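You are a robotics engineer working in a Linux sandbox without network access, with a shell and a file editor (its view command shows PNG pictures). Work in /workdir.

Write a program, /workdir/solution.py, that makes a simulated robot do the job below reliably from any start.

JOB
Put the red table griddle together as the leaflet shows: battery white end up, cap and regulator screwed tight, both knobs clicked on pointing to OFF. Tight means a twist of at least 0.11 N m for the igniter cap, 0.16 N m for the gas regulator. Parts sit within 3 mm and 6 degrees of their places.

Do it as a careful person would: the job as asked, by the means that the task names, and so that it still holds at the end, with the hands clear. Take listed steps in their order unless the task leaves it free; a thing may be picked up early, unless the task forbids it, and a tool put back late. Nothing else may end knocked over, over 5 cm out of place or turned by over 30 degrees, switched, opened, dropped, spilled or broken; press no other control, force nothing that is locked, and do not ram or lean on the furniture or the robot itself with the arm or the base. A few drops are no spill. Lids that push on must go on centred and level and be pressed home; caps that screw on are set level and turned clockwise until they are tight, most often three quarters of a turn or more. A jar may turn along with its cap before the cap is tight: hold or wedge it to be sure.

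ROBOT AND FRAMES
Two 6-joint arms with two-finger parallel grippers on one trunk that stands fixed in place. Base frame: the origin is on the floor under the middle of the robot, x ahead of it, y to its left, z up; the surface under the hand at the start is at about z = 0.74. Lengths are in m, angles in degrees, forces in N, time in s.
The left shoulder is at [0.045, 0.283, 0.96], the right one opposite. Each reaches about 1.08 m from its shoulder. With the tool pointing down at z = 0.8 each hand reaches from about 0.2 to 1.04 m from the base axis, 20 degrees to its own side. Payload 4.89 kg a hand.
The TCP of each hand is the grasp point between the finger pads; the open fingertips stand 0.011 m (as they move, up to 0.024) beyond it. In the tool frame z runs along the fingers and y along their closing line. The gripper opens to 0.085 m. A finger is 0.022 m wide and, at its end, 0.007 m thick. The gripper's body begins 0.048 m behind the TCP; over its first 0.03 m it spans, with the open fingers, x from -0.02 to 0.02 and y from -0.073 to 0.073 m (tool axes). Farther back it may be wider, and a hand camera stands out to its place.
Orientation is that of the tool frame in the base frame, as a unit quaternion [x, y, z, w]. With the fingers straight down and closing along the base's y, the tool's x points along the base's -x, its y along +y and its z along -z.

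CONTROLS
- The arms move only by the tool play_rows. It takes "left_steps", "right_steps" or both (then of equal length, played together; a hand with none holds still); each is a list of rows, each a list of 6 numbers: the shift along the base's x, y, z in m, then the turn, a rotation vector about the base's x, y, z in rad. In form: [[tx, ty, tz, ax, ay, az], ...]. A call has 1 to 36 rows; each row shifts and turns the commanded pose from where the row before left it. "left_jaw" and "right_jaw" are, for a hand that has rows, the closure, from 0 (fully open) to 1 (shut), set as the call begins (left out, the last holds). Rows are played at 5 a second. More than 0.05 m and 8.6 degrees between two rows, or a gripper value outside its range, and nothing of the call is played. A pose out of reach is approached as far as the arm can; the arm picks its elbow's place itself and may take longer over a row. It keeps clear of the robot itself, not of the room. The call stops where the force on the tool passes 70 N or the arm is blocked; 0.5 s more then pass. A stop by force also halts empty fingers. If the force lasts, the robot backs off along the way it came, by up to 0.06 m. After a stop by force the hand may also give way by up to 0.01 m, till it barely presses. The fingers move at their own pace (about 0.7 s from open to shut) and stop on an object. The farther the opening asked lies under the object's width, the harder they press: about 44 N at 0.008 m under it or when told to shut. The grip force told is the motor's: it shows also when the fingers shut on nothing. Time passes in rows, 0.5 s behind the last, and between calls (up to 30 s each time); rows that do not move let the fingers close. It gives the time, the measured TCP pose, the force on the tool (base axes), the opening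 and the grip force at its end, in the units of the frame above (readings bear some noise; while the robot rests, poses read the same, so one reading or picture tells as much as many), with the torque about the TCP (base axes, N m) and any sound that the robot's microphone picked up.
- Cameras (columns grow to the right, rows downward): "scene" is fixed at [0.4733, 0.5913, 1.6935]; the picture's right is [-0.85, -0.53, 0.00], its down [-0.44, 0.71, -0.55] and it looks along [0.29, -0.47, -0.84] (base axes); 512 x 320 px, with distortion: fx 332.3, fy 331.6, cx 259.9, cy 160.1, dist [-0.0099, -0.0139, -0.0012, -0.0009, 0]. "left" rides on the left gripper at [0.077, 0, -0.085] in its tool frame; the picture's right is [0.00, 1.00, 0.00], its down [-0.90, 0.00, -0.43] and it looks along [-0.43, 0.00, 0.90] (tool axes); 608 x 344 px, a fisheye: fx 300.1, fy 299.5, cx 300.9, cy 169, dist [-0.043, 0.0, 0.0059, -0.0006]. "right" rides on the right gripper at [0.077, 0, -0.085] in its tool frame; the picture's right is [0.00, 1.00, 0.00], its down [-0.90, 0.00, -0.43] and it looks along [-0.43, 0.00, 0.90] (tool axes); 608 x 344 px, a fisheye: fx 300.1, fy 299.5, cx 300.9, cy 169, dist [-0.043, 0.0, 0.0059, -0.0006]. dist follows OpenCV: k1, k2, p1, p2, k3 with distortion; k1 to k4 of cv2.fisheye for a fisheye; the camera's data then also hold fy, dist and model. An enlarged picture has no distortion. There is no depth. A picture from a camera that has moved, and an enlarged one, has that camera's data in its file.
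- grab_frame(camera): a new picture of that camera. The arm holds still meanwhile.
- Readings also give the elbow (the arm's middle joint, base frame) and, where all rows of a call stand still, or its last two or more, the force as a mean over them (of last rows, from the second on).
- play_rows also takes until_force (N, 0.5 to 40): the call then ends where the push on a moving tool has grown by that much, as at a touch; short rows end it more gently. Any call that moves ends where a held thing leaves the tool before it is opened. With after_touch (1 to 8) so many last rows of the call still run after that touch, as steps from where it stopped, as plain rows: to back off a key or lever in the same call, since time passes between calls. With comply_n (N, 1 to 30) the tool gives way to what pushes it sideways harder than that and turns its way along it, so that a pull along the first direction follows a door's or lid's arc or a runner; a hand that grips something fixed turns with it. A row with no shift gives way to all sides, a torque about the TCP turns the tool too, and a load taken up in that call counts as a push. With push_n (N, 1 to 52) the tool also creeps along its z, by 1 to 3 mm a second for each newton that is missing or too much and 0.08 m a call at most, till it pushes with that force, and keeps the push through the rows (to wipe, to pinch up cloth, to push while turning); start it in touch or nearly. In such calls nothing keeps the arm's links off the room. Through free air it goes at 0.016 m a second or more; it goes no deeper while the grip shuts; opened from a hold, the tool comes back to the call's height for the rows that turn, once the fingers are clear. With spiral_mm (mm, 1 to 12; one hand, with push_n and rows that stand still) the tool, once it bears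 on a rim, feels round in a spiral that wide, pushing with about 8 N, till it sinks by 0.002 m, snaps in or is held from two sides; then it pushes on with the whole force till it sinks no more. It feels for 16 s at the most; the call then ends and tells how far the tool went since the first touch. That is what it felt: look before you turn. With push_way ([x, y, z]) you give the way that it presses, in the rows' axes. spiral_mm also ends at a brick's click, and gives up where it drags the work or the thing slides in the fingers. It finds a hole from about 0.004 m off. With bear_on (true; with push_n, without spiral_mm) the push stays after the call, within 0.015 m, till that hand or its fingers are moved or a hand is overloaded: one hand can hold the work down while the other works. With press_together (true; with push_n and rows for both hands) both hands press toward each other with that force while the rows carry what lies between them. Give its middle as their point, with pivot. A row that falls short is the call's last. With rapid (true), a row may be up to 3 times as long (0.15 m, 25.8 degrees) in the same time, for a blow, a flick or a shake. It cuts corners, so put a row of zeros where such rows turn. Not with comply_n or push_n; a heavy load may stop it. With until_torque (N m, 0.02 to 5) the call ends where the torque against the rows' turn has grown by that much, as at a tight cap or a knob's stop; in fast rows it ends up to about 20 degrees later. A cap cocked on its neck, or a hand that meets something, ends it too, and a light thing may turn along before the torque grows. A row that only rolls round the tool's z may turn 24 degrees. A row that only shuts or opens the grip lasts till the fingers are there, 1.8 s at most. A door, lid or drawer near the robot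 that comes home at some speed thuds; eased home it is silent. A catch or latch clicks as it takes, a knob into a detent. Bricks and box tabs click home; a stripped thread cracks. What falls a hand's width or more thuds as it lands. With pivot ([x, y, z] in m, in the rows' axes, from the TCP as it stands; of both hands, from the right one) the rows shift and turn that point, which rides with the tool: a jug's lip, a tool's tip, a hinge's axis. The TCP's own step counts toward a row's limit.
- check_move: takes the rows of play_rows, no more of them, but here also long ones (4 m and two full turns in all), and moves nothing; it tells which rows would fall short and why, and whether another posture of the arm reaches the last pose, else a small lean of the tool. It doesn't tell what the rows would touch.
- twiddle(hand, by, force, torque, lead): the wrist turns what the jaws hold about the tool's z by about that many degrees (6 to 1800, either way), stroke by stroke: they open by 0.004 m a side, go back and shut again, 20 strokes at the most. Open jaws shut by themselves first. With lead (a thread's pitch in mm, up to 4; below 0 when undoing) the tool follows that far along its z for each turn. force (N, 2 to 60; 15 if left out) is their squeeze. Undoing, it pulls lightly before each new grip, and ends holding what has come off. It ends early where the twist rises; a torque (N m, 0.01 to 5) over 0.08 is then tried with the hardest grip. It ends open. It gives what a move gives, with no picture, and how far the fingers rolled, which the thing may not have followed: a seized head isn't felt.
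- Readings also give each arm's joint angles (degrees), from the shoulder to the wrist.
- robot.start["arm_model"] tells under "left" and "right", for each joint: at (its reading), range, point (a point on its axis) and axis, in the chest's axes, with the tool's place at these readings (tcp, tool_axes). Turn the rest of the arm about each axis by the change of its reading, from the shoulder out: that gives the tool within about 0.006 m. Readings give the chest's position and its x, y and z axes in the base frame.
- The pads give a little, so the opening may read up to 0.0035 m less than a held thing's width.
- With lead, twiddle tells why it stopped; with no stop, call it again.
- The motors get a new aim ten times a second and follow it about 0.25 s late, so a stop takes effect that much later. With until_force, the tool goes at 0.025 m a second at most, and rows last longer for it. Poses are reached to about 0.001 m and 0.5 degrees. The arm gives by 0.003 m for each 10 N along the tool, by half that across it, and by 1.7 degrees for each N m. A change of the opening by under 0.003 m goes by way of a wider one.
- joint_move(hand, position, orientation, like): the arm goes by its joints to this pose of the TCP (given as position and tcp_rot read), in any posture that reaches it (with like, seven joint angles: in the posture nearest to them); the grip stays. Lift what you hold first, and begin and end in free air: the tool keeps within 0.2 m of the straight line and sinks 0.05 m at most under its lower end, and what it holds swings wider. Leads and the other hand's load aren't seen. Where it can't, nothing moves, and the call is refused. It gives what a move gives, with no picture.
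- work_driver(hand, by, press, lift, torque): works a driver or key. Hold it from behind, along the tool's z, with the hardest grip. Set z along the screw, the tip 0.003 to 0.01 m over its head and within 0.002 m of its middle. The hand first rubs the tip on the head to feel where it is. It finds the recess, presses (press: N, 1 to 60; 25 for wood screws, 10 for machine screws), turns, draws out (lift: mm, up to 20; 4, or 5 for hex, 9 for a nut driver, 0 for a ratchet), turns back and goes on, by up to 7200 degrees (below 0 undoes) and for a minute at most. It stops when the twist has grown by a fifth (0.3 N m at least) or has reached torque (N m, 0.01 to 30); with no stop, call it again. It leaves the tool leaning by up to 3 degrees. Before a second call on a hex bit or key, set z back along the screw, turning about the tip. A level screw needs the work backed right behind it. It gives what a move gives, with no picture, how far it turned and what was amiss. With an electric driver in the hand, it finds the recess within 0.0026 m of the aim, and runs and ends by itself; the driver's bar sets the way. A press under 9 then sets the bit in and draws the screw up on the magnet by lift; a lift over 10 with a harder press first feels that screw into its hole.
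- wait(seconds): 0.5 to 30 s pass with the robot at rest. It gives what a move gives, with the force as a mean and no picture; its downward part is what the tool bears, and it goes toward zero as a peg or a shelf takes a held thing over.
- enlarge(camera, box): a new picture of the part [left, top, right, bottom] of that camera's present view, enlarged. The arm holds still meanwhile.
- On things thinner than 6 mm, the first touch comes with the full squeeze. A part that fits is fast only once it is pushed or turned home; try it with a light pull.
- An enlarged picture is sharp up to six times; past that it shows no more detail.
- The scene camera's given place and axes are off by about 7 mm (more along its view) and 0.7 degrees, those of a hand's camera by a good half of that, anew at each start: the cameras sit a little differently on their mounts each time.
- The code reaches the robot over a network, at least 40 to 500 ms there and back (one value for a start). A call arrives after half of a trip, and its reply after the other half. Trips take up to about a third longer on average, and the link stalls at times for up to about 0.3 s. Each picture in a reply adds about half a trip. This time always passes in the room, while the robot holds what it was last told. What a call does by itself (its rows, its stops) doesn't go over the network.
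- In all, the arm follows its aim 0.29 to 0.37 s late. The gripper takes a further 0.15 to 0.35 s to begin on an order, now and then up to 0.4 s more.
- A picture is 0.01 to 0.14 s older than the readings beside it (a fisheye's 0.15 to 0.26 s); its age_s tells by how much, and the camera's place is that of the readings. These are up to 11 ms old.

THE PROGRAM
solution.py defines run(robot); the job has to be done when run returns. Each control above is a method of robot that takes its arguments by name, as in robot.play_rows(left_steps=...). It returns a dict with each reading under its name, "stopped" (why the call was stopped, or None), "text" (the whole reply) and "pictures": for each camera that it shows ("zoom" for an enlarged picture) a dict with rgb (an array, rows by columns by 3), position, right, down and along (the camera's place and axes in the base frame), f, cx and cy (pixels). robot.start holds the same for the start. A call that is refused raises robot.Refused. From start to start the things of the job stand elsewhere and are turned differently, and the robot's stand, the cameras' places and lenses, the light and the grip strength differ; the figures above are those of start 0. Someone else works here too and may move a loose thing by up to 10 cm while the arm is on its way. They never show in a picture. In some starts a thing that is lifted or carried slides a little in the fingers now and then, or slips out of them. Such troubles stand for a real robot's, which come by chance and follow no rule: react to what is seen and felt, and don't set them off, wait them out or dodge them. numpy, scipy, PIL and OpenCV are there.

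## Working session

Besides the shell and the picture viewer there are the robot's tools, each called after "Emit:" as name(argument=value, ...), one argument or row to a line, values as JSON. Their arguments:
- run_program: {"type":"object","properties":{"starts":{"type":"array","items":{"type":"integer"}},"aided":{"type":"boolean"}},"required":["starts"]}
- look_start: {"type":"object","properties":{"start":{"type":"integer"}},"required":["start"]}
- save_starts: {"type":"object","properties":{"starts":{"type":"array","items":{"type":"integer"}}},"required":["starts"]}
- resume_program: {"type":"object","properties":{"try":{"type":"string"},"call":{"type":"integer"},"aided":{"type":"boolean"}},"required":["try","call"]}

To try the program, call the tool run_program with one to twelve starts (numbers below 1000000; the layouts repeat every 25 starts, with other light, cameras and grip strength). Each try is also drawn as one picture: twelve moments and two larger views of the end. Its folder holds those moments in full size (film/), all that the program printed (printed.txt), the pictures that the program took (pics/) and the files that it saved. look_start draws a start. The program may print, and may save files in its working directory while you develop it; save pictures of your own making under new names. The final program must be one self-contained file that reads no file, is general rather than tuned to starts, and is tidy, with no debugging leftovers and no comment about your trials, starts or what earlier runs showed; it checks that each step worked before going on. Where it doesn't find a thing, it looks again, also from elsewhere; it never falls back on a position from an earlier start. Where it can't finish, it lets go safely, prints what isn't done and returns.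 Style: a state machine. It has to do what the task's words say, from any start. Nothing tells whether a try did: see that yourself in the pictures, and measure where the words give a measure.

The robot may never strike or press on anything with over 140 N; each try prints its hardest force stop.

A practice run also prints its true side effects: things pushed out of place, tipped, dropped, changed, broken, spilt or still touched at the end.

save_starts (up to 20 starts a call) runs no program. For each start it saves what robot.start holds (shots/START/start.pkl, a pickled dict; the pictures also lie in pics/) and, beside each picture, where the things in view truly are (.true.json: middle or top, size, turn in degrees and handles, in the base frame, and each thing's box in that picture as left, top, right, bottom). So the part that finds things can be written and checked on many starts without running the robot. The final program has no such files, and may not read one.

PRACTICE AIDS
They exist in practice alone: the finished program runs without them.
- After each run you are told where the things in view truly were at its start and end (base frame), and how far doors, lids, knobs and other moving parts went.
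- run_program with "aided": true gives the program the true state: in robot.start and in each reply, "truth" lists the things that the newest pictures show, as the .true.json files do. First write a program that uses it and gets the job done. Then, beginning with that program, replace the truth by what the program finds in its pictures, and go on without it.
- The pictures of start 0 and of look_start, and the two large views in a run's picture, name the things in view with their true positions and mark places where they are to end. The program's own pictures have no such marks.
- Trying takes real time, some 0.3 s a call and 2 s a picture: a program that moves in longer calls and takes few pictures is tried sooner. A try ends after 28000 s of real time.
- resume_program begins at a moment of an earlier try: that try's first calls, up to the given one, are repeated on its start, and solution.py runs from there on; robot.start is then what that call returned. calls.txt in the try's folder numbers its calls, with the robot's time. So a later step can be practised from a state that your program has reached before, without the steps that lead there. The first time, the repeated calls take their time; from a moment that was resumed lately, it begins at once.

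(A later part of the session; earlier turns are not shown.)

```bash
cd /workdir/dev; cat src/a_geometry.py src/b_shapes.py
```

```text
import copy
import enum
import itertools
import re
from dataclasses import dataclass, replace
from functools import cached_property, lru_cache, partial
from operator import attrgetter

import cv2
import numpy as np
from scipy.spatial import ConvexHull
from scipy.spatial.transform import Rotation

inv = np.linalg.inv
norm = np.linalg.norm


# ---------------------------------------------------------------- poses
# A pose is a 4 x 4 matrix. Lengths are in mm and angles in degrees throughout.

def motion(v):
    """The pose for a shift v[:3] and a rotation vector v[3:]."""
    pose = np.eye(4)
    pose[:3, :3] = cv2.Rodrigues(np.radians(np.array(v[3:], float)))[0]
    pose[:3, 3] = v[:3]
    return pose


def shift(x=0, y=0, z=0):
    return motion([x, y, z, 0, 0, 0])


def turn(x=0, y=0, z=0):
    return motion([0, 0, 0, x, y, z])


UP, DOWN = np.array([0.0, 0, 1]), turn(y=180)


def rotvec(pose):
    return np.degrees(cv2.Rodrigues(np.ascontiguousarray(pose[:3, :3]))[0].ravel())


def moved(pose, points):
    return np.asarray(points, float) @ pose[:3, :3].T + pose[:3, 3]


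def about(point, v):
    """The motion v taken about a point."""
    return shift(*point) @ motion(v) @ shift(*-np.asarray(point, float))


def unit(v):
    return v / (norm(v, axis=-1, keepdims=True) + 1e-12)


def angle(a, b):
    return float(np.degrees(np.arccos(np.clip(unit(a) @ unit(b), -1, 1))))


def grid(*axes):
    return np.array(list(itertools.product(*axes)), float)


def steps(reach, step):
    return np.arange(-reach, reach + step / 2, step)


def depth_in(polygon, points):
    """How far the points lie inside a convex polygon, seen from above."""
    inward = unit(np.roll(polygon, -1, 0) - polygon)[:, ::-1] * [-1, 1]
    return (points[:, :2] @ inward.T - (polygon * inward).sum(1)).min(1)


# ---------------------------------------------------------------- solids

TABLE, GREY, RED, ORANGE, BRASS, WOOD, BLUE, DARK, SHINY = range(9)


class Solid:
    """A convex solid between two polygons, maybe with bores that are open at the top."""

    def __init__(self, low, high, colour, smooth=False, creases=(True, True), bores=()):
        self.low, self.high, self.colour = low, high, colour
        self.smooth, self.creases, self.bores = smooth, creases, bores
        around = np.roll(low, -1, 0) - low
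        self.sides = unit(np.cross(around, high - low))
        self.up = unit(np.cross(around[0], around[1]))
        self.normals = np.vstack([self.sides, -self.up, self.up])
        self.levels = (self.normals * np.vstack([low, low[0], high[0]])).sum(1)
        corners = np.vstack([low, high])
        self.centre = corners.mean(0)
        self.radius = norm(corners - self.centre, axis=1).max()

    def placed(self, pose):
        return Solid(moved(pose, self.low), moved(pose, self.high), self.colour, self.smooth, self.creases,
                     [bore.placed(pose) for bore in self.bores])

    def edges(self, inside=False):
        """Each edge as its ends, the normals of its two faces, and whether it is a crease."""
        sides = -self.sides if inside else self.sides
        for i, side in enumerate(sides):
            yield self.low[i - 1], self.low[i], sides[i - 1], self.up if inside else -self.up, self.creases[0]
            yield self.high[i - 1], self.high[i], sides[i - 1], self.up, self.creases[1]
            yield self.low[i], self.high[i], sides[i - 1], side, not self.smooth
        for bore in self.bores:
            yield from bore.edges(True)

    def span(self, eye, rays, margin, faces=None):
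        rate = rays @ self.normals[:faces].T + 1e-12
        reach = (self.levels[:faces] - margin - self.normals[:faces] @ eye) / rate
        return np.where(rate < 0, reach, 0).max(1), np.where(rate > 0, reach, np.inf).min(1)

    def hit(self, eye, rays, margin):
        """How far each ray goes till it meets the solid, shrunk by margin."""
        enter, leave = self.span(eye, rays, margin)
        for bore in self.bores:
            first, last = bore.span(eye, rays, -margin, -1)
            enter = np.where((first <= enter) & (enter <= last), last, enter)
        return np.where(enter < leave, enter, np.inf)

    def distance(self, points):
        gap = (points @ self.normals.T - self.levels).max(1)
        for bore in self.bores:
            gap = np.maximum(gap, -(points @ bore.normals[:-1].T - bore.levels[:-1]).max(1))
        return gap


def box(x, y, z, colour=GREY, **more):
    (x0, x1), (y0, y1) = sorted(x), sorted(y)
    return Solid(*(np.array([[x0, y0, h], [x1, y0, h], [x1, y1, h], [x0, y1, h]], float) for h in z), colour, **more)


def tub(core, radius, z, colour=GREY, **more):
    """A tapering box with round corners; core holds the half sizes between the corners' centres."""
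    a = np.radians([quarter + part for quarter in range(0, 360, 90) for part in (0, 30, 60, 90)])
    centres = np.repeat([[1, 1], [-1, 1], [-1, -1], [1, -1]], 4, 0) * core
    rings = [np.c_[centres + r * np.c_[np.cos(a), np.sin(a)], np.full(16, h)] for r, h in zip(radius, z)]
    return Solid(*rings, colour, smooth=True, **more)


def rod(at, radius, z, colour=GREY, facets=32, frame=np.eye(4), **more):
    """A cylinder, or with two radii a cone, along the z of frame."""
    a = np.linspace(0, 2 * np.pi, facets, endpoint=False)
    rings = [moved(frame, np.c_[at[0] + r * np.cos(a), at[1] + r * np.sin(a), np.full(facets, h)])
             for r, h in zip(np.broadcast_to(radius, 2), z)]
    return Solid(*rings, colour, smooth=facets > 8, **more)


class Shape:
    """Solids that move as one, with points along their edges."""

    def __init__(self, solids, spacing=2.0, edges=()):
        self.solids, self.colours, rows = solids, [solid.colour for solid in solids], []
        for a, b, left, right, crease in itertools.chain(edges, *(solid.edges() for solid in solids)):
            count = int(np.ceil(norm(b - a) / spacing))
            along = (np.arange(count)[:, None] + 0.5) / count
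            rows.append(np.c_[a + along * (b - a), np.tile(np.r_[unit(b - a), left, right, crease], (count, 1))])
        self.points, self.tangents, self.left, self.right, crease = np.split(np.vstack(rows), [3, 6, 9, 12], 1)
        self.crease = crease[:, 0] > 0
        self.centre = (self.points.min(0) + self.points.max(0)) / 2
        self.radius = norm(self.points - self.centre, axis=1).max()
        self.hull = self.points[np.unique(np.round(self.points / 3), axis=0, return_index=True)[1]]

    @cached_property
    def corners(self):
        return self.hull[ConvexHull(self.hull).vertices]

    def lowest(self, poses):
        return (poses[..., 2, :3] @ self.corners.T).min(-1) + poses[..., 2, 3]

    def cast(self, pose, eye, rays, margin=0.0):
        """The length and the colour of each ray's first hit."""
        eye, rays = moved(inv(pose), eye), rays @ pose[:3, :3]
        depth, colour = np.full(len(rays), np.inf), np.full(len(rays), TABLE)
        for solid in self.solids:
            to = solid.centre - eye
            near = np.flatnonzero(to @ to - (rays @ to) ** 2 < (solid.radius + 3) ** 2)
            if len(near):
                hit = solid.hit(eye, rays[near], margin)
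                closer = hit < depth[near]
                depth[near[closer]], colour[near[closer]] = hit[closer], solid.colour
        return depth, colour

    def outline(self, pose, eye):
        """The edge points that can be seen from the eye, as indices."""
        to = moved(inv(pose), eye) - self.points
        left, right = (to * self.left).sum(1) > 0, (to * self.right).sum(1) > 0
        index = np.flatnonzero((left != right) | (left & self.crease))
        rays = moved(pose, self.points[index]) - eye
        return index[self.cast(pose, eye, unit(rays), 0.2)[0] > norm(rays, axis=1)]

    def distance(self, pose, points, within=30.0):
        """The gap between each point and the shape, as far as it is under within."""
        points, gaps = moved(inv(pose), points), np.full(len(points), float(within))
        close = np.flatnonzero(norm(points - self.centre, axis=1) < self.radius + within)
        for solid in self.solids:
            near = close[norm(points[close] - solid.centre, axis=1) < solid.radius + within]
            if len(near):
                gaps[near] = np.minimum(gaps[near], solid.distance(points[near]))
        return gaps


def clearance(a, pose_a, b, pose_b, within=30.0):
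    if norm(moved(pose_a, a.centre) - moved(pose_b, b.centre)) > a.radius + b.radius + within:
        return within
    return min(b.distance(pose_b, moved(pose_a, a.hull), within).min(),
               a.distance(pose_a, moved(pose_b, b.hull), within).min())


# ---------------------------------------------------------------- the things
# Each frame lies at the middle of the thing's foot. The body's x points to its back, its y to its left.

def body_shape():
    solids = [
        box((-90, 90), (-139.9, 139.9), (12, 69.6), RED, bores=[box((-87, 87), (-137, 137), (15, 69.6))]),
        box((-87, 87), (-137, 137), (14, 16.3)),
        box((-70, 70), (-110, 110), (0, 12), DARK),
        box((-169.4, -90), (-139.9, 139.9), (12, 46), RED),
        box((90, 101), (-59.6, 129.6), (30, 55.3), RED, bores=[box((93.5, 97.9), (-55.7, 125.7), (34, 55.3))]),
        box((90, 145.7), (-132.4, -71.8), (22, 37.6), bores=[box((94, 141.7), (-128.4, -75.8), (25, 37.6))]),
        rod((-133, 110), 9.9, (46, 58), DARK, bores=[rod((-133, 110), 7.4, (46, 58))]),
        rod((-133, -110), 11.4, (46, 49.8), BRASS, facets=6),
        rod((-133, -110), 4.85, (49.8, 61), BRASS, facets=16)]
    for side in (1, -1):
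        solids += [
            box((-64.6, 64.6), (139.9 * side, 151 * side), (30, 55.3), RED,
                bores=[box((-60.7, 60.7), (143.5 * side, 147.9 * side), (34, 55.3))]),
            rod((-133, 43 * side), 19.3, (46, 48)),
            rod((-133, 43 * side), 2.7, (48, 59.3), BRASS, facets=12)]
        for end, pin in ((-1, (4, 2.6)), (1, (2.2, 1.3))):
            post = (72 * end, 122 * side)
            solids += [
                rod(post, 9.1, (16, 82), bores=[rod(post, 4.8, (66, 82))]),
                box((60.8 * end, 83 * end), (46 * side, 74 * side), (16, 33.7)),
                rod((72 * end, 60 * side), pin, (33.7, 42.8), facets=12)]
    return Shape(solids, 3)


def guard_shape(length):
    return Shape([box((-1.5, 1.5), (-length / 2, length / 2), (0, 52), SHINY)])


def plate_shape():
    solids = [
        box((-89.8, 89.8), (-138, 138), (14.3, 17.7), DARK, creases=(True, False)),
        box((-89.8, -86.4), (-138, 138), (14.3, 23.3), DARK),
        box((86.4, 89.8), (-87.5, 138), (14.3, 37.8), DARK),
        box((86.4, 89.8), (-138, -117.5), (14.3, 37.8), DARK),
        box((89, 112), (-117.5, -87.5), (14.3, 17.7))]
    for side in (1, -1):
        solids.append(box((-89.8, 89.8), (134.6 * side, 138 * side), (14.3, 37.8), DARK))
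        solids += [rod((72 * end, 122 * side), 4, (0, 14.3), DARK, facets=12) for end in (1, -1)]
    return Shape(solids, 3)


ALONG_X = shift(z=9) @ turn(y=90)
BURNER_SHAPE = Shape([
    rod((0, 0), 9, (-36, 62), frame=ALONG_X),
    rod((0, 0), 9, (-62, -36), BRASS, frame=ALONG_X),
    box((-83, -61), (-12, 12), (0, 3), bores=[rod((-72, 0), 5, (0, 3))]),
    box((61, 83), (-12, 12), (0, 3), bores=[rod((72, 0), 3.5, (0, 3))])])
BATTERY_SHAPE = Shape([rod((0, 0), 7, (0, 35.5), BLUE), rod((0, 0), 7, (35.5, 48.5)), rod((0, 0), 2.6, (48.5, 50))])
HOLDER_SHAPE = Shape([box((-22, 22), (-22, 22), (0, 20), WOOD, bores=[rod((0, 0), 8.4, (6, 20))])])
CAP_SHAPE = Shape([
    rod((0, 0), 14, (-19.1, 0), ORANGE, frame=DOWN, creases=(False, True), bores=[rod((0, 0), 10.6, (-17, 0), frame=DOWN)]),
    rod((0, 0), 10.5, (15, 17), DARK, creases=(False, False)),
    rod((0, 0), (13.7, 13.2), (18.7, 20), ORANGE, creases=(False, False))])
REGULATOR_SHAPE = Shape([
    rod((0, 0), 11.5, (0, 17), BRASS),
    rod((0, 0), 18, (17, 35.3), creases=(True, False)),
    rod((0, 0), (17.6, 6), (35, 39.4), creases=(False, False)),
    rod((0, 0), 6, (39, 50), creases=(False, True))])
KNOB_SHAPE = Shape([
    rod((0, 0), 17.8, (0, 14), DARK, creases=(True, False)),
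    rod((0, 0), (17.5, 15), (13.7, 20), DARK, creases=(False, False)),
    box((1, 15.5), (-2, 2), (19.5, 20.5), ORANGE)])
CUP_SHAPE = Shape([tub((17.4, 20.6), (3.7, 5.4), (1.5, 39.3), SHINY,
                       bores=[tub((17.4, 20.6), (1, 2.65), (2.6, 39.3), creases=(False, True))])])
BLOCK_SHAPE = Shape([box((-55, 55), (-100, 100), (0, 20), WOOD, bores=[
    box((x - 2.3, x + 2.3), (-half, half), (6, 20)) for x, half in ((-40, 61), (0, 61), (40, 91))])], 3)


# ---------------------------------------------------------------- the hand

CAMERA = shift(77, 0, -85) @ turn(y=-25.5) @ turn(z=90)


def fingertip(opening):
    """How far the fingertips stand beyond the TCP."""
    return 24 - 57.15 + np.sqrt(57.15 ** 2 - (opening / 2 - 5.6) ** 2) + opening / 200


def pads_shape(opening):
    """The sharp edges of the two pads, as the hand's camera sees them."""
    end, facing, edges = fingertip(opening) - 3.87, np.array([1.0, 0, -1]), []
    top, low = end - 34, end - 3.5
    for side in (1, -1):
        face, inner, outer = (side * (opening / 2 + y) for y in (0.02, 1.53, 6.65))
        for a, b in (((11, inner, top), (11, inner, low)), ((11, outer, top), (11, outer, low)),
                     ((11, inner, top), (11, outer, top)), ((11, face, end), (11, outer, end)),
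                     ((-10.8, face, top), (-10.8, face, low)), ((10, face, top), (-10, face, top)),
                     ((-10.8, face, top), (-10.8, face + 3.5 * side, top))):
            edges.append((np.array(a), np.array(b), facing, facing, True))
    return Shape([], 0.5, edges)


@lru_cache(maxsize=32)
def hand_shape(opening, whole=True):
    """The room that the hand takes with its camera, or only what that camera sees of it."""
    tip, half, solids = fingertip(opening), opening / 2, []
    for side in (1, -1):
        links = (7, 61 + half / 6, tip - 92), (half + 2, half + 32, tip - 49), (half + 2, half + 14, tip - 38)
        rings = [box((-deep, deep), (side * inner, side * outer), (z, z)).low
                 for (inner, outer, z), deep in zip(links, [19.5] * 3 if whole else (19.5, 13.5, 11))]
        solids += [
            box((-11, 11), (side * half, side * (half + 7)), (tip - 38, tip)),
            box((-8, 8), (side * (half + 7), side * (half + 13)), (tip - 38, tip - 8)),
            Solid(rings[0], rings[1], DARK), Solid(rings[1], rings[2], DARK)]
    if whole:
        return Shape(solids + [rod((0, 0), 42, (-200, -64), facets=8), box((30, 100), (-22, 22), (-125, -78))], 4)
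    return Shape(solids + [box((-20, 30), (-30, 30), (-100, -59.3), DARK)], 4)
```

```bash
cd /workdir/dev; cat src/c_vision.py
```

```text
# ---------------------------------------------------------------- pictures

TABLE_TOP = 740.2
RANDOM = np.random.default_rng(0)
SURE, LIKELY, FAINT = 0.85, 0.62, 0.5       # merits of a find
# How far a pose may be off along and about x, y and z. A search leaves alone what is under 1.
RESTING = np.array([3, 3, 0.4, 0.1, 0.1, 6])
RIDING = np.array([2, 2, 0.9, 2, 2, 0.9])
SLOTTED = np.array([1, 1.5, 0.5, 0.3, 2, 0.9])
PINCHED = np.array([2, 0.2, 2, 0.9, 4, 0.9])
TUMBLED = np.array([3, 3, 3, 6, 6, 6])
# Red over green and blue over green, as logarithms against the table's, for each colour but DARK.
HUES = np.float32([[0, 0], [0.12, 0.17], [0.9, 0.07], [0.62, -0.6], [0.36, -0.8], [0.3, -0.15], [-0.35, 0.58]])
# How well the colour seen (column) speaks for the colour due (row).
ALIKE = np.array([
    [1.0, 0.0, 0.0, 0.0, 0.0, 0.0, 0.0, 0.0],
    [0.0, 1.0, 0.0, 0.0, 0.0, 0.2, 0.0, 0.5],
    [0.0, 0.0, 1.0, 0.0, 0.0, 0.0, 0.0, 0.5],
    [0.0, 0.0, 0.4, 1.0, 0.3, 0.7, 0.0, 0.0],
    [0.0, 0.0, 0.0, 0.6, 1.0, 0.5, 0.0, 0.0],
    [0.0, 0.0, 0.0, 0.0, 0.0, 1.0, 0.0, 0.0],
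    [0.0, 0.0, 0.0, 0.0, 0.0, 0.0, 1.0, 0.0],
    [0.0, 0.3, 0.0, 0.0, 0.0, 0.0, 0.0, 1.0],
    [0.3, 1.0, 0.3, 0.0, 0.0, 0.6, 0.0, 0.9]])
# Points spread evenly through the unit cube.
SCATTER = np.arange(1, 5001)[:, None] * 1.2207440846 ** -np.arange(1, 4) % 1


@lru_cache(maxsize=8192)
def sketch(shape, x, y, z, scale):
    """Points on a shape, round it, on its edges and a little along these, as seen from one side; with their colours."""
    eye, band = shape.centre + unit(np.array([x, y, z])) * np.exp(scale / 2.5), 4 + shape.radius / 12
    count, home = 240 if shape.radius > 100 else 80, np.eye(4)
    low, high = shape.points.min(0) - band, shape.points.max(0) + band
    rays = unit(low + (high - low) * SCATTER[:14 * count] - eye)
    depth, colour = shape.cast(home, eye, rays)
    depth = np.where(np.isfinite(depth), depth, shape.cast(home, eye, rays, -band)[0] + band)
    weight, edges = np.bincount(colour)[colour] ** -0.6 * np.isfinite(depth), shape.outline(home, eye)
    shares = (np.arange(count) + 0.5) / count
    picks = np.concatenate([np.searchsorted(total, shares * total[-1]) for total in
                            (np.cumsum(weight * (colour != TABLE)), np.cumsum(weight * (colour == TABLE)))])
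    edges = edges[(shares * len(edges)).astype(int)] if len(edges) else np.zeros(count, int)
    points = np.vstack([eye + rays[picks] * np.minimum(depth[picks, None], 999),
                        shape.points[edges], shape.points[edges] + shape.tangents[edges]])
    return np.float32(points).reshape(4, count, 3), colour[picks[:count]]


class View:
    """A picture from a hand's camera. mount is that camera's pose on the tool, tint the table's hue in it."""

    def __init__(self, picture, mount, tint=None):
        given = np.eye(4)
        u, _, vt = np.linalg.svd(np.c_[picture['right'], picture['down'], picture['along']])
        given[:3, :3], given[:3, 3] = u @ vt, np.array(picture['position']) * 1000
        self.tool = given @ inv(CAMERA)
        self.camera = self.tool @ mount
        self.eye = self.camera[:3, 3]
        self.focal, self.middle = float(picture['f']), np.float32([picture['cx'], picture['cy']])
        self.hiders = []
        self.rgb = cv2.GaussianBlur(picture['rgb'].astype(np.float32), (0, 0), 0.6)
        self.size = np.array(self.rgb.shape[1::-1])
        self.contrast = np.sqrt(self.rgb + 4) @ np.float32([[6, 22, 11], [6, -22, 11], [6, 0, -22]])
        self.tint, self.labels = self.colours(tint)
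        self.edges = self.find_edges()
        self.uncovered = self.plain = np.zeros_like(self.labels)

    def colours(self, tint):
        """The table's hue, found here if not given, and each pixel's colour."""
        logs = np.log(self.rgb + 8)
        hue, light = logs[..., ::2] - logs[..., 1:2], logs.mean(2)
        if tint is None:
            green = -hue.sum(2)
            low, high = np.percentile(green, [86, 94])
            tint = np.median(hue[(green >= low) & (green <= high)], 0)
        labels = (((hue - tint)[..., None, :] - HUES) ** 2).sum(3).argmin(2)
        table = np.r_[light[labels == TABLE], light[labels == RED] + 0.5, light.mean()]
        labels[np.median(table) - light > np.array([9, 0.55, 1, 1, 9, 9, 9])[labels]] = DARK
        return tint, np.uint8(labels)

    def find_edges(self):
        """For each of eight directions, the pixels on an edge that runs that way."""
        smooth = cv2.GaussianBlur(self.contrast, (0, 0), 1.3)
        slope = cv2.Sobel(smooth, -1, 1, 0) + 1j * cv2.Sobel(smooth, -1, 0, 1)
        slope = np.sqrt((slope ** 2).sum(2)) * 10
        edges = cv2.Canny(np.int16(slope.real), np.int16(slope.imag), 90, 150, L2gradient=True) > 0
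        return np.array([edges & (np.abs(np.cos(np.angle(slope) - way)) < 0.36) for way in np.arange(8) * np.pi / 8])

    @cached_property
    def to_edge(self):
        return np.dstack([cv2.distanceTransform(np.uint8(~edges), cv2.DIST_L2, 3) for edges in self.edges])

    def for_hunting(self, on_table):
        """The same view without the known shapes' edges and without what lies off the table."""
        view, known = copy.copy(self), np.zeros(self.edges.shape, np.uint8)
        for hider in self.hiders:
            view.hiders = [other for other in self.hiders if other is not hider]
            _, pixels, normals = view.edge_points(*hider[:2])
            along = 5 * normals[:, ::-1] * [1, -1]
            for way, mask in enumerate(known):
                near = np.abs(normals @ [np.cos(way * np.pi / 8), np.sin(way * np.pi / 8)]) < 0.6
                cv2.polylines(mask, np.int32(np.stack([pixels - along, pixels + along], 1)[near]), False, 1, 7)
        view.hiders, view.edges = self.hiders, self.edges & (known == 0)
        vars(view).pop('to_edge', None)
        view.uncovered = cv2.dilate((self.edges & known).max(0), np.ones((7, 7)))
        view.plain = (cv2.dilate(np.uint8(self.edges.max(0)), np.ones((3, 3))) == 0) * np.where(self.labels == DARK, 0.4, 1)
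        (free, odd), rays = self.backdrop, self.rays(self.lattice())
        ground = self.eye + rays * ((TABLE_TOP - self.eye[2]) / np.minimum(rays[:, 2], -0.01))[:, None]
        view.backdrop = np.where((free < np.inf) | (self.as_picture(on_table(ground)) > 0), free, 0), odd
        return view

    def among(self, hiders):
        """The same view with more known shapes in it, each as (shape, pose, margin)."""
        view = copy.copy(self)
        view.hiders = self.hiders + hiders
        vars(view).pop('backdrop', None)
        return view

    def project(self, points):
        return self.pixels(moved(inv(self.camera), points))

    def pixels(self, local):
        return self.middle + self.focal * local[..., :2] / np.maximum(local[..., 2:], 1)

    def rays(self, pixels):
        return unit(np.c_[(pixels - self.middle) / self.focal, np.ones(len(pixels))]) @ self.camera[:3, :3].T

    def cast(self, rays):
        """How far the sight is free of known shapes along each ray, and the colour that is due there."""
        free, due = np.full(len(rays), np.inf), np.full(len(rays), TABLE)
        for shape, pose, margin in self.hiders:
            depth, colour = shape.cast(pose, self.eye, rays, -margin)
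            due = np.where(depth + 2 * margin < free, colour, due)
            free = np.minimum(free, depth + 2 * margin)
        return free, due

    def lattice(self):
        return grid(*(np.arange(2, size, 4) for size in self.size))

    def as_picture(self, values):
        """A picture from one value for each pixel of the lattice."""
        coarse = np.float32(values).reshape(len(range(2, self.size[0], 4)), -1).T
        return cv2.resize(coarse, tuple(self.size), interpolation=cv2.INTER_NEAREST)

    @cached_property
    def backdrop(self):
        """Two pictures: how far the sight is free, and how little the known shapes explain the colour seen."""
        free, due = map(self.as_picture, self.cast(self.rays(self.lattice())))
        return np.pad(free[1:-1, 1:-1], 1), np.float32(1 - ALIKE[due.astype(int), self.labels])

    def sees(self, points):
        pixels, rays = self.project(points), points - self.eye
        return ((pixels > 4) & (pixels < self.size - 5)).all(1) & (self.cast(unit(rays))[0] > norm(rays, axis=1))

    @staticmethod
    def sample(image, pixels):
        lots = np.array_split(np.clip(pixels, -10, 2000).astype(np.float32), len(pixels) // 30000 + 1)
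        return np.concatenate([cv2.remap(image, lot, None, cv2.INTER_LINEAR, borderMode=cv2.BORDER_REPLICATE)
                               for lot in lots])

    def ground(self, wanted):
        """Where the rays of some of the wanted pixels meet a known shape or the table's plane."""
        rows, columns = np.nonzero(wanted[::4, ::4])
        rays = self.rays(4.0 * np.c_[columns, rows])
        depth = np.minimum(self.backdrop[0][4 * rows, 4 * columns], (TABLE_TOP - self.eye[2]) / rays[:, 2])
        points = self.eye + rays * depth[:, None]
        return points[(rays[:, 2] < -0.45) & (points[:, 2] < TABLE_TOP + 100)]

    def bare_points(self, table):
        """Places where no known shape is in the way and the table is seen, or is not seen."""
        wanted = ((self.labels == TABLE) == table) & (self.backdrop[0] == np.inf)
        return self.ground(cv2.erode(np.uint8(wanted), np.ones((9, 9))))

    def odd_points(self, shape):
        """Places that show a colour of the shape where no known shape explains it, or beside an edge."""
        odd = cv2.erode(np.uint8(self.backdrop[1] > 0.45), np.ones((5, 5))) | (self.to_edge.min(2) < 1.2)
        return self.ground(odd & (ALIKE[shape.colours].max(0) > 0.8)[self.labels])

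    def lines(self):
        """The long straight edges, each as the rays of its two ends."""
        found = cv2.HoughLinesP(np.uint8(self.edges.max(0) & (self.backdrop[0] > 0)), 1, np.pi / 360, 25,
                                minLineLength=30, maxLineGap=4)
        return self.rays(np.zeros((0, 2)) if found is None else found.reshape(-1, 2)).reshape(-1, 2, 3)

    def tally(self, shape, poses, slack):
        """For each pose, the shares that agree and that are seen: of the shape's colours, its ground and its edges."""
        poses = np.float32(inv(self.camera) @ poses)
        eyes = -(poses[:, None, :3, 3] @ poses[:, :3, :3])[:, 0] - shape.centre
        sides = np.round(np.c_[5 * unit(eyes), 2.5 * np.log(np.maximum(norm(eyes, axis=1), shape.radius + 50))])
        _, first, side = np.unique(sides @ [1, 16, 256, 4096], return_index=True, return_inverse=True)
        points, colours = (np.array(lot)[side] for lot in zip(*(sketch(shape, *key) for key in sides[first])))
        points = points @ poses[:, None, :3, :3].swapaxes(2, 3) + poses[:, None, None, :3, 3]
        pixels, depth = self.pixels(points), np.sqrt(np.einsum('...i,...i', points[:, :3], points[:, :3]))
        at = np.clip(pixels[:, :3] + 0.5, 0, self.size - 1).astype(np.int32) @ np.int32([1, self.size[0]])
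        (free, odd), labels = self.backdrop, self.labels.take(at[:, :2])
        along = pixels[:, 3] - pixels[:, 2]
        way = np.round(np.arctan2(along[..., 1], along[..., 0]) * 8 / np.pi).astype(np.int32) % 8
        miss = self.to_edge.take(8 * at[:, 2] + way) / (1.5 + slack * self.focal / depth[:, 2])
        blame = 0.5 + 0.4 * (ALIKE[shape.colours].max(0) == 1)
        alike = ALIKE[colours, labels[:, 0]] * (0.8 + 0.2 * odd.take(at[:, 0])) - 2.0 * self.uncovered.take(at[:, 0])
        agreed = np.stack([alike, 1 - blame[labels[:, 1]] * odd.take(at[:, 1]), 1 / (1 + miss ** 2)], 1)
        seen = free.take(at) > depth - 3 - slack
        return np.array([(agreed * seen).mean(2), seen.mean(2)])

    def edge_points(self, shape, pose):
        """The shape's edge points in view: their places, their pixels and the edges' normals there."""
        index = shape.outline(pose, self.eye)
        points, tangents = moved(pose, shape.points[index]), shape.tangents[index] @ pose[:3, :3].T
        pixels = self.project(points)
        keep = np.flatnonzero(self.sees(points) & (np.abs((unit(points - self.eye) * tangents).sum(1)) < 0.96))
        keep = keep[np.unique(np.round(pixels[keep] / 3) @ [1, 1000], return_index=True)[1]]
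        along = unit(self.project(points[keep] + 0.1 * tangents[keep]) - pixels[keep])
        return points[keep], pixels[keep], along[:, ::-1] * [1, -1]

    def edge_profiles(self, pixels, normals, reach):
        """The strength of an edge at each half pixel along the normals, up to reach either way."""
        line = pixels[:, None] + steps(reach + 3, 0.5)[:, None] * normals[:, None]
        beside = 1.3 * (normals[:, ::-1] * [1, -1])[:, None]
        profile = sum(self.sample(self.contrast, line + k * beside) for k in (-1, 0, 1)) / 3
        slope = cv2.filter2D(profile, -1, np.float32([[-0.06, -0.22, -0.38, 0, 0.38, 0.22, 0.06]]))
        return norm(slope, axis=2)[:, 6:-6]

    def nearest_edges(self, pixels, normals, reach):
        """The offset and the strength of the edge that best fits each point."""
        strength, offsets = self.edge_profiles(pixels, normals, reach + 0.5), steps(reach, 0.5)
        before, here, after = strength[:, :-2], strength[:, 1:-1], strength[:, 2:]
        merit = ((here >= before) & (here > after)) * np.sqrt(here) * np.exp(-(offsets / reach) ** 2)
        best = np.arange(len(pixels)), merit.argmax(1)
        curve = np.minimum(before[best] - 2 * here[best] + after[best], -1e-6)
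        between = np.clip(0.25 * (before[best] - after[best]) / curve, -0.5, 0.5)
        return offsets[best[1]] + between, here[best] * (merit[best] > 0)


def fit(shape, pose, views, spread, frame, reaches=(6, 4, 3, 2, 2)):
    """Draws a pose onto the edges in the views; gives it with the share of edge points that then lie on an edge.

    spread tells how far the pose may be off, as a motion in frame.
    """
    prior, spread, support = pose, np.array(spread, float), 0.0
    nudges = [frame @ motion(0.01 * axis) @ inv(frame) for axis in np.eye(6)]
    for reach in reaches:
        rows = [np.zeros((0, 8))]
        for view in views:
            points, pixels, normals = view.edge_points(shape, pose)
            if len(points):
                nudged = view.project(np.array([moved(nudge, points) for nudge in nudges]))
                rows.append(np.c_[((nudged - pixels) * normals).sum(2).T / 0.01,
                                  np.transpose(view.nearest_edges(pixels, normals, reach))])
        rows = np.vstack(rows)
        if len(rows) < 8:
            return pose, 0.0
        rates, misses, weights = rows[:, :6], rows[:, 6], np.clip(rows[:, 7] / 8 - 0.2, 0, 1)
        off = inv(frame) @ pose @ inv(prior) @ frame
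        step = np.zeros(6)
        for scale in reach * np.array([1, 0.6, 0.4, 0.3, 0.3]):
            trust = weights / (1 + ((misses - rates @ step) / scale) ** 2) ** 2 / (4 * reach)
            step = np.linalg.solve(rates.T @ (rates * trust[:, None]) + np.diag(spread ** -2),
                                   rates.T @ (trust * misses) - np.r_[off[:3, 3], rotvec(off)] / spread ** 2)
        pose = frame @ motion(step) @ inv(frame) @ pose
        support = float(np.mean((np.abs(misses - rates @ step) < 1.5) & (weights > 0.1)))
    return pose, support


def jiggled(shape, poses, size, spread, axes):
    """The poses, each moved at random by about size, in the directions about the axes that spread leaves free."""
    arms = np.sqrt(((shape.corners - shape.centre) ** 2 @ (1 - np.eye(3))).max(0))
    moves = RANDOM.normal(0, size, (len(poses), 2, 3)) * (RANDOM.random((len(poses), 2, 3)) < 0.6)
    moves[:, 1] = (poses[:, :3, :3] @ (1.3 * moves[:, 1] / arms)[..., None])[..., 0]
    moves = (moves @ axes * (spread >= 1).reshape(2, 3)) @ axes.T
    middles = poses[:, :3, :3] @ shape.centre + poses[:, :3, 3] + moves[:, 0]
    poses = centred(shape, Rotation.from_rotvec(moves[:, 1]).as_matrix() @ poses[:, :3, :3], middles)
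    poses[:, 2, 3] += np.maximum(TABLE_TOP - 1.5 - shape.lowest(poses), 0)
    return poses


def centred(shape, turns, middles):
    poses = np.tile(np.eye(4), (len(turns), 1, 1))
    poses[:, :3, :3], poses[:, :3, 3] = turns, middles - turns @ shape.centre
    return poses


def distinct(shape, poses, worth, count, apart):
    """The best poses that differ from each other."""
    marks = (poses[:, :3, :3] @ np.c_[shape.centre, shape.centre[:, None] + np.diag(np.ptp(shape.hull, axis=0)) / 2]
             + poses[:, :3, 3:]).reshape(len(poses), -1)
    order, kept = np.argsort(-worth)[:3000], []
    while len(order) and len(kept) < count:
        kept.append(order[0])
        order = order[norm(marks[order] - marks[order[0]], axis=1) > 2 * apart]
    return poses[kept]


class Match:
    """Matches a shape with views. spread tells how far a pose may be off, along and about the axes."""

    def __init__(self, shape, views, spread, axes=np.eye(3)):
        self.shape, self.views, self.spread, self.axes = shape, views, spread, axes
        self.due = (0.5 if shape.radius < 60 else 0.25) * (1 + 0.4 * len(views))    # the share that has to be seen

    def tally(self, poses, slack):
        return np.concatenate([sum(view.tally(self.shape, lot, slack) for view in self.views)
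                               for lot in np.array_split(poses, len(poses) // 1000 + 1)], 1)

    def shares(self, poses, slack):
        """What agrees, of what is seen. Too little seen counts against a pose."""
        agreed, seen = self.tally(poses, slack)
        return np.maximum(agreed, 0) / np.maximum(seen, self.due)

    def merits(self, poses, slack):
        return (self.shares(poses, slack) ** [0.5, 0.25, 0.5]).prod(1)

    def judge(self, pose):
        """Fits a pose and gives its merit, from 0 to 1, with it."""
        frame = shift(*moved(pose, self.shape.centre))
        frame[:3, :3] = self.axes
        pose, support = fit(self.shape, pose, self.views, self.spread, frame)
        colours, ground, edges = self.shares(pose[None], 0)[0]
        return np.sqrt(colours * np.sqrt(ground) * min(support, 1.7 * edges)), pose

    def search(self, seeds, size, count, allowed=lambda poses: 1):
        """Lets the best count of the seed poses climb to what the views show, in steps of about size at first."""
        poses, worth = seeds, self.merits(seeds, size / 2) * allowed(seeds)
        for step, count in zip(np.geomspace(size, 0.7, 9), np.geomspace(count, 2 + count / 20, 9).round()):
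            poses = distinct(self.shape, poses, worth, count, max(step, 3))
            for _ in range(3 if self.spread is TUMBLED else 1):
                tried = jiggled(self.shape, np.repeat(poses, 40, 0), step, self.spread, self.axes)
                tried[::40] = poses
                worth = (self.merits(tried, step / 2) * allowed(tried)).reshape(-1, 40)
                poses, worth = tried[worth.argmax(1) + 40 * np.arange(len(poses))], worth.max(1)
        return [self.judge(pose) for pose in poses]

    def near(self, pose, enough, moves=(np.eye(4),)):
        """The best find close to a pose, or to where one of the likely moves takes it; it strays only for a clear gain."""
        self.due = np.clip(0.85 * self.tally(pose[None], 0)[1, 0], self.due / 5, self.due)
        poses = pose @ np.array(moves)
        strays = norm((poses - pose)[:, :3] @ np.c_[self.shape.corners, np.ones(len(self.shape.corners))].T, axis=1).max(1)
        size, here = max(3, self.shape.radius / 25), self.judge(poses[(self.merits(poses, 1) - 0.008 * strays.clip(0, 8)).argmax()])
        if here[0] >= enough:
            return here
        seeds = jiggled(self.shape, np.repeat(pose[None], 600, 0), 2 * size, self.spread, self.axes)
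        there = best_of(self.search(seeds, size, 8))
        return there if there[0] > here[0] + 0.1 else here


def best_of(finds):
    return max(finds, key=lambda find: find[0], default=(0.0, None))


def along_lines(shape, views):
    """Poses of a sheet that has its foot on a straight edge which two of the views show."""
    half, ends = shape.points[:, 1].max(), [np.zeros((0, 2, 3))]
    for (view, rays), (other, bounds) in itertools.permutations([(view, view.lines()) for view in views], 2):
        normals = np.cross(bounds[:, 0], bounds[:, 1])
        depths = normals @ (other.eye - view.eye) / (rays @ normals.T + 1e-12)
        points = view.eye + rays[:, None] * depths.swapaxes(1, 2)[..., None]
        middles = points.mean(2) - other.eye
        ends.append(points[(np.cross(bounds[:, 0], middles) * np.cross(middles, bounds[:, 1])).sum(2) > 0])
    ends = np.vstack(ends + [pair[:, ::-1] for pair in ends])
    lengths = norm(ends[:, 1] - ends[:, 0], axis=1) / half
    ends = ends[(lengths > 0.6) & (lengths < 2.2) & (np.abs(ends[..., 2] - TABLE_TOP - 63).max(1) < 67)][:1500]
    along, frames = unit(ends[:, 1] - ends[:, 0]), np.tile(np.eye(4), (len(ends), 1, 1))
    across = unit(np.cross(along, UP))
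    frames[:, :3] = np.stack([across, along, np.cross(across, along), ends[:, 0] + half * along], 2)
    poses = (frames[:, None] @ [turn(y=roll) for roll in range(0, 360, 10)]).reshape(-1, 4, 4)
    return poses[shape.lowest(poses) > TABLE_TOP - 6]


def plain_face(shape, views, poses):
    """For each pose of a sheet, how well the views show its face as light and free of edges."""
    marks = shape.centre + (SCATTER[:40] - 0.5) * np.maximum(np.ptp(shape.points, axis=0) - 14, 0)
    points, plain, seen = marks @ poses[:, :3, :3].swapaxes(1, 2) + poses[:, None, :3, 3], 0, 0
    for view in views:
        x, y = np.moveaxis(np.clip(view.project(points) + 0.5, 0, view.size - 1).astype(int), 2, 0)
        facing = np.abs((unit(points[:, :1] - view.eye) * poses[:, None, :3, 0]).sum(2))
        weight = np.minimum(facing / 0.3, 1) * (view.backdrop[0][y, x] > norm(points - view.eye, axis=2) - 6)
        plain, seen = plain + (weight * view.plain[y, x]).mean(1), seen + weight.mean(1)
    return np.minimum(plain / np.maximum(seen, 1.2) / 0.9, 1)


def aligned_by_end(view, shape, pose):
    """The pose of a sheet seen edge-on, shifted along its y to where the even light on its upper edge ends."""
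    eye, (_, half, height), offsets = moved(inv(pose), view.eye), shape.points.max(0), steps(10, 0.1)
    outward = np.sign(eye[1])
    strip = grid(steps(1, 0.5), outward * (half + offsets), [height * (eye[2] > height / 2)]).reshape(5, -1, 3)
    light = view.sample(view.rgb.mean(2), view.project(moved(pose, strip))).mean(0)
    fall = light[:-6] - light[6:]
    ends = np.flatnonzero((fall[:-1] > 10) & (fall[:-1] > fall[1:]))
    if abs(eye[0]) > 20 or not len(ends) or not view.sees(moved(pose, strip[2, :ends[0] + 6])).all():
        return pose
    return pose @ shift(y=outward * offsets[ends[0] + 4])


def pointer_turn(view, pose):
    """How far a knob's pointer is turned from where the knob's pose has it; None if it is not seen."""
    points = grid(steps(14, 0.25), steps(14, 0.25), [20.5])
    points = points[(norm(points[:, :2], axis=1) < 13.5) & view.sees(moved(pose, points))]
    if len(points) < 4000:
        return None
    warmth = view.sample(view.contrast, view.project(moved(pose, points))[:, None])[:, 0, 2]
    low, high = np.percentile(warmth, [50, 97])
    mark = points[warmth > (low + high) / 2, :2]
    sizes, axes = np.linalg.eigh(np.cov(mark.T))
    way = axes[:, 1] * np.sign(axes[:, 1] @ mark.mean(0))
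    return float(np.degrees(np.arctan2(way[1], way[0]))) if 5 * sizes[0] < sizes[1] < 25 else None


def camera_mount(picture, opening):
    """The camera's pose on the tool, from the pads' light side faces; None if they are not made out."""
    view, pads = View(picture, CAMERA), pads_shape(opening)
    tip, marks = fingertip(opening), []
    for side in (1, -1):
        marks += [(11, side * (opening / 2 + y), tip - z, sign) for z in range(12, 36, 4)
                  for y, sign in ((0.6, -1), (2.5, 1), (5.7, 1), (7.6, -1))]
        marks += [(11, side * (opening / 2 + y), tip - z, sign) for y in (2.5, 3.5, 4.5, 5.5)
                  for z, sign in ((39.2, -1), (36.5, 1))]
    marks = np.array(marks)
    offsets = grid(steps(15, 0.75), steps(15, 0.75), steps(18, 1.5)) @ view.camera[:3, :3].T
    light = view.sample(cv2.GaussianBlur(view.contrast.sum(2), (0, 0), 1.5),
                        view.project(moved(view.tool, marks[:, :3]) + offsets[:, None]))
    pose = shift(*offsets[(light @ marks[:, 3]).argmax()]) @ view.tool
    pose, support = fit(pads, pose, [view], [10, 10, 10, 1, 1, 1], shift(*moved(pose, pads.centre)), (4, 4, 3, 2, 2))
    return inv(pose) @ view.camera if support > 0.7 else None
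```

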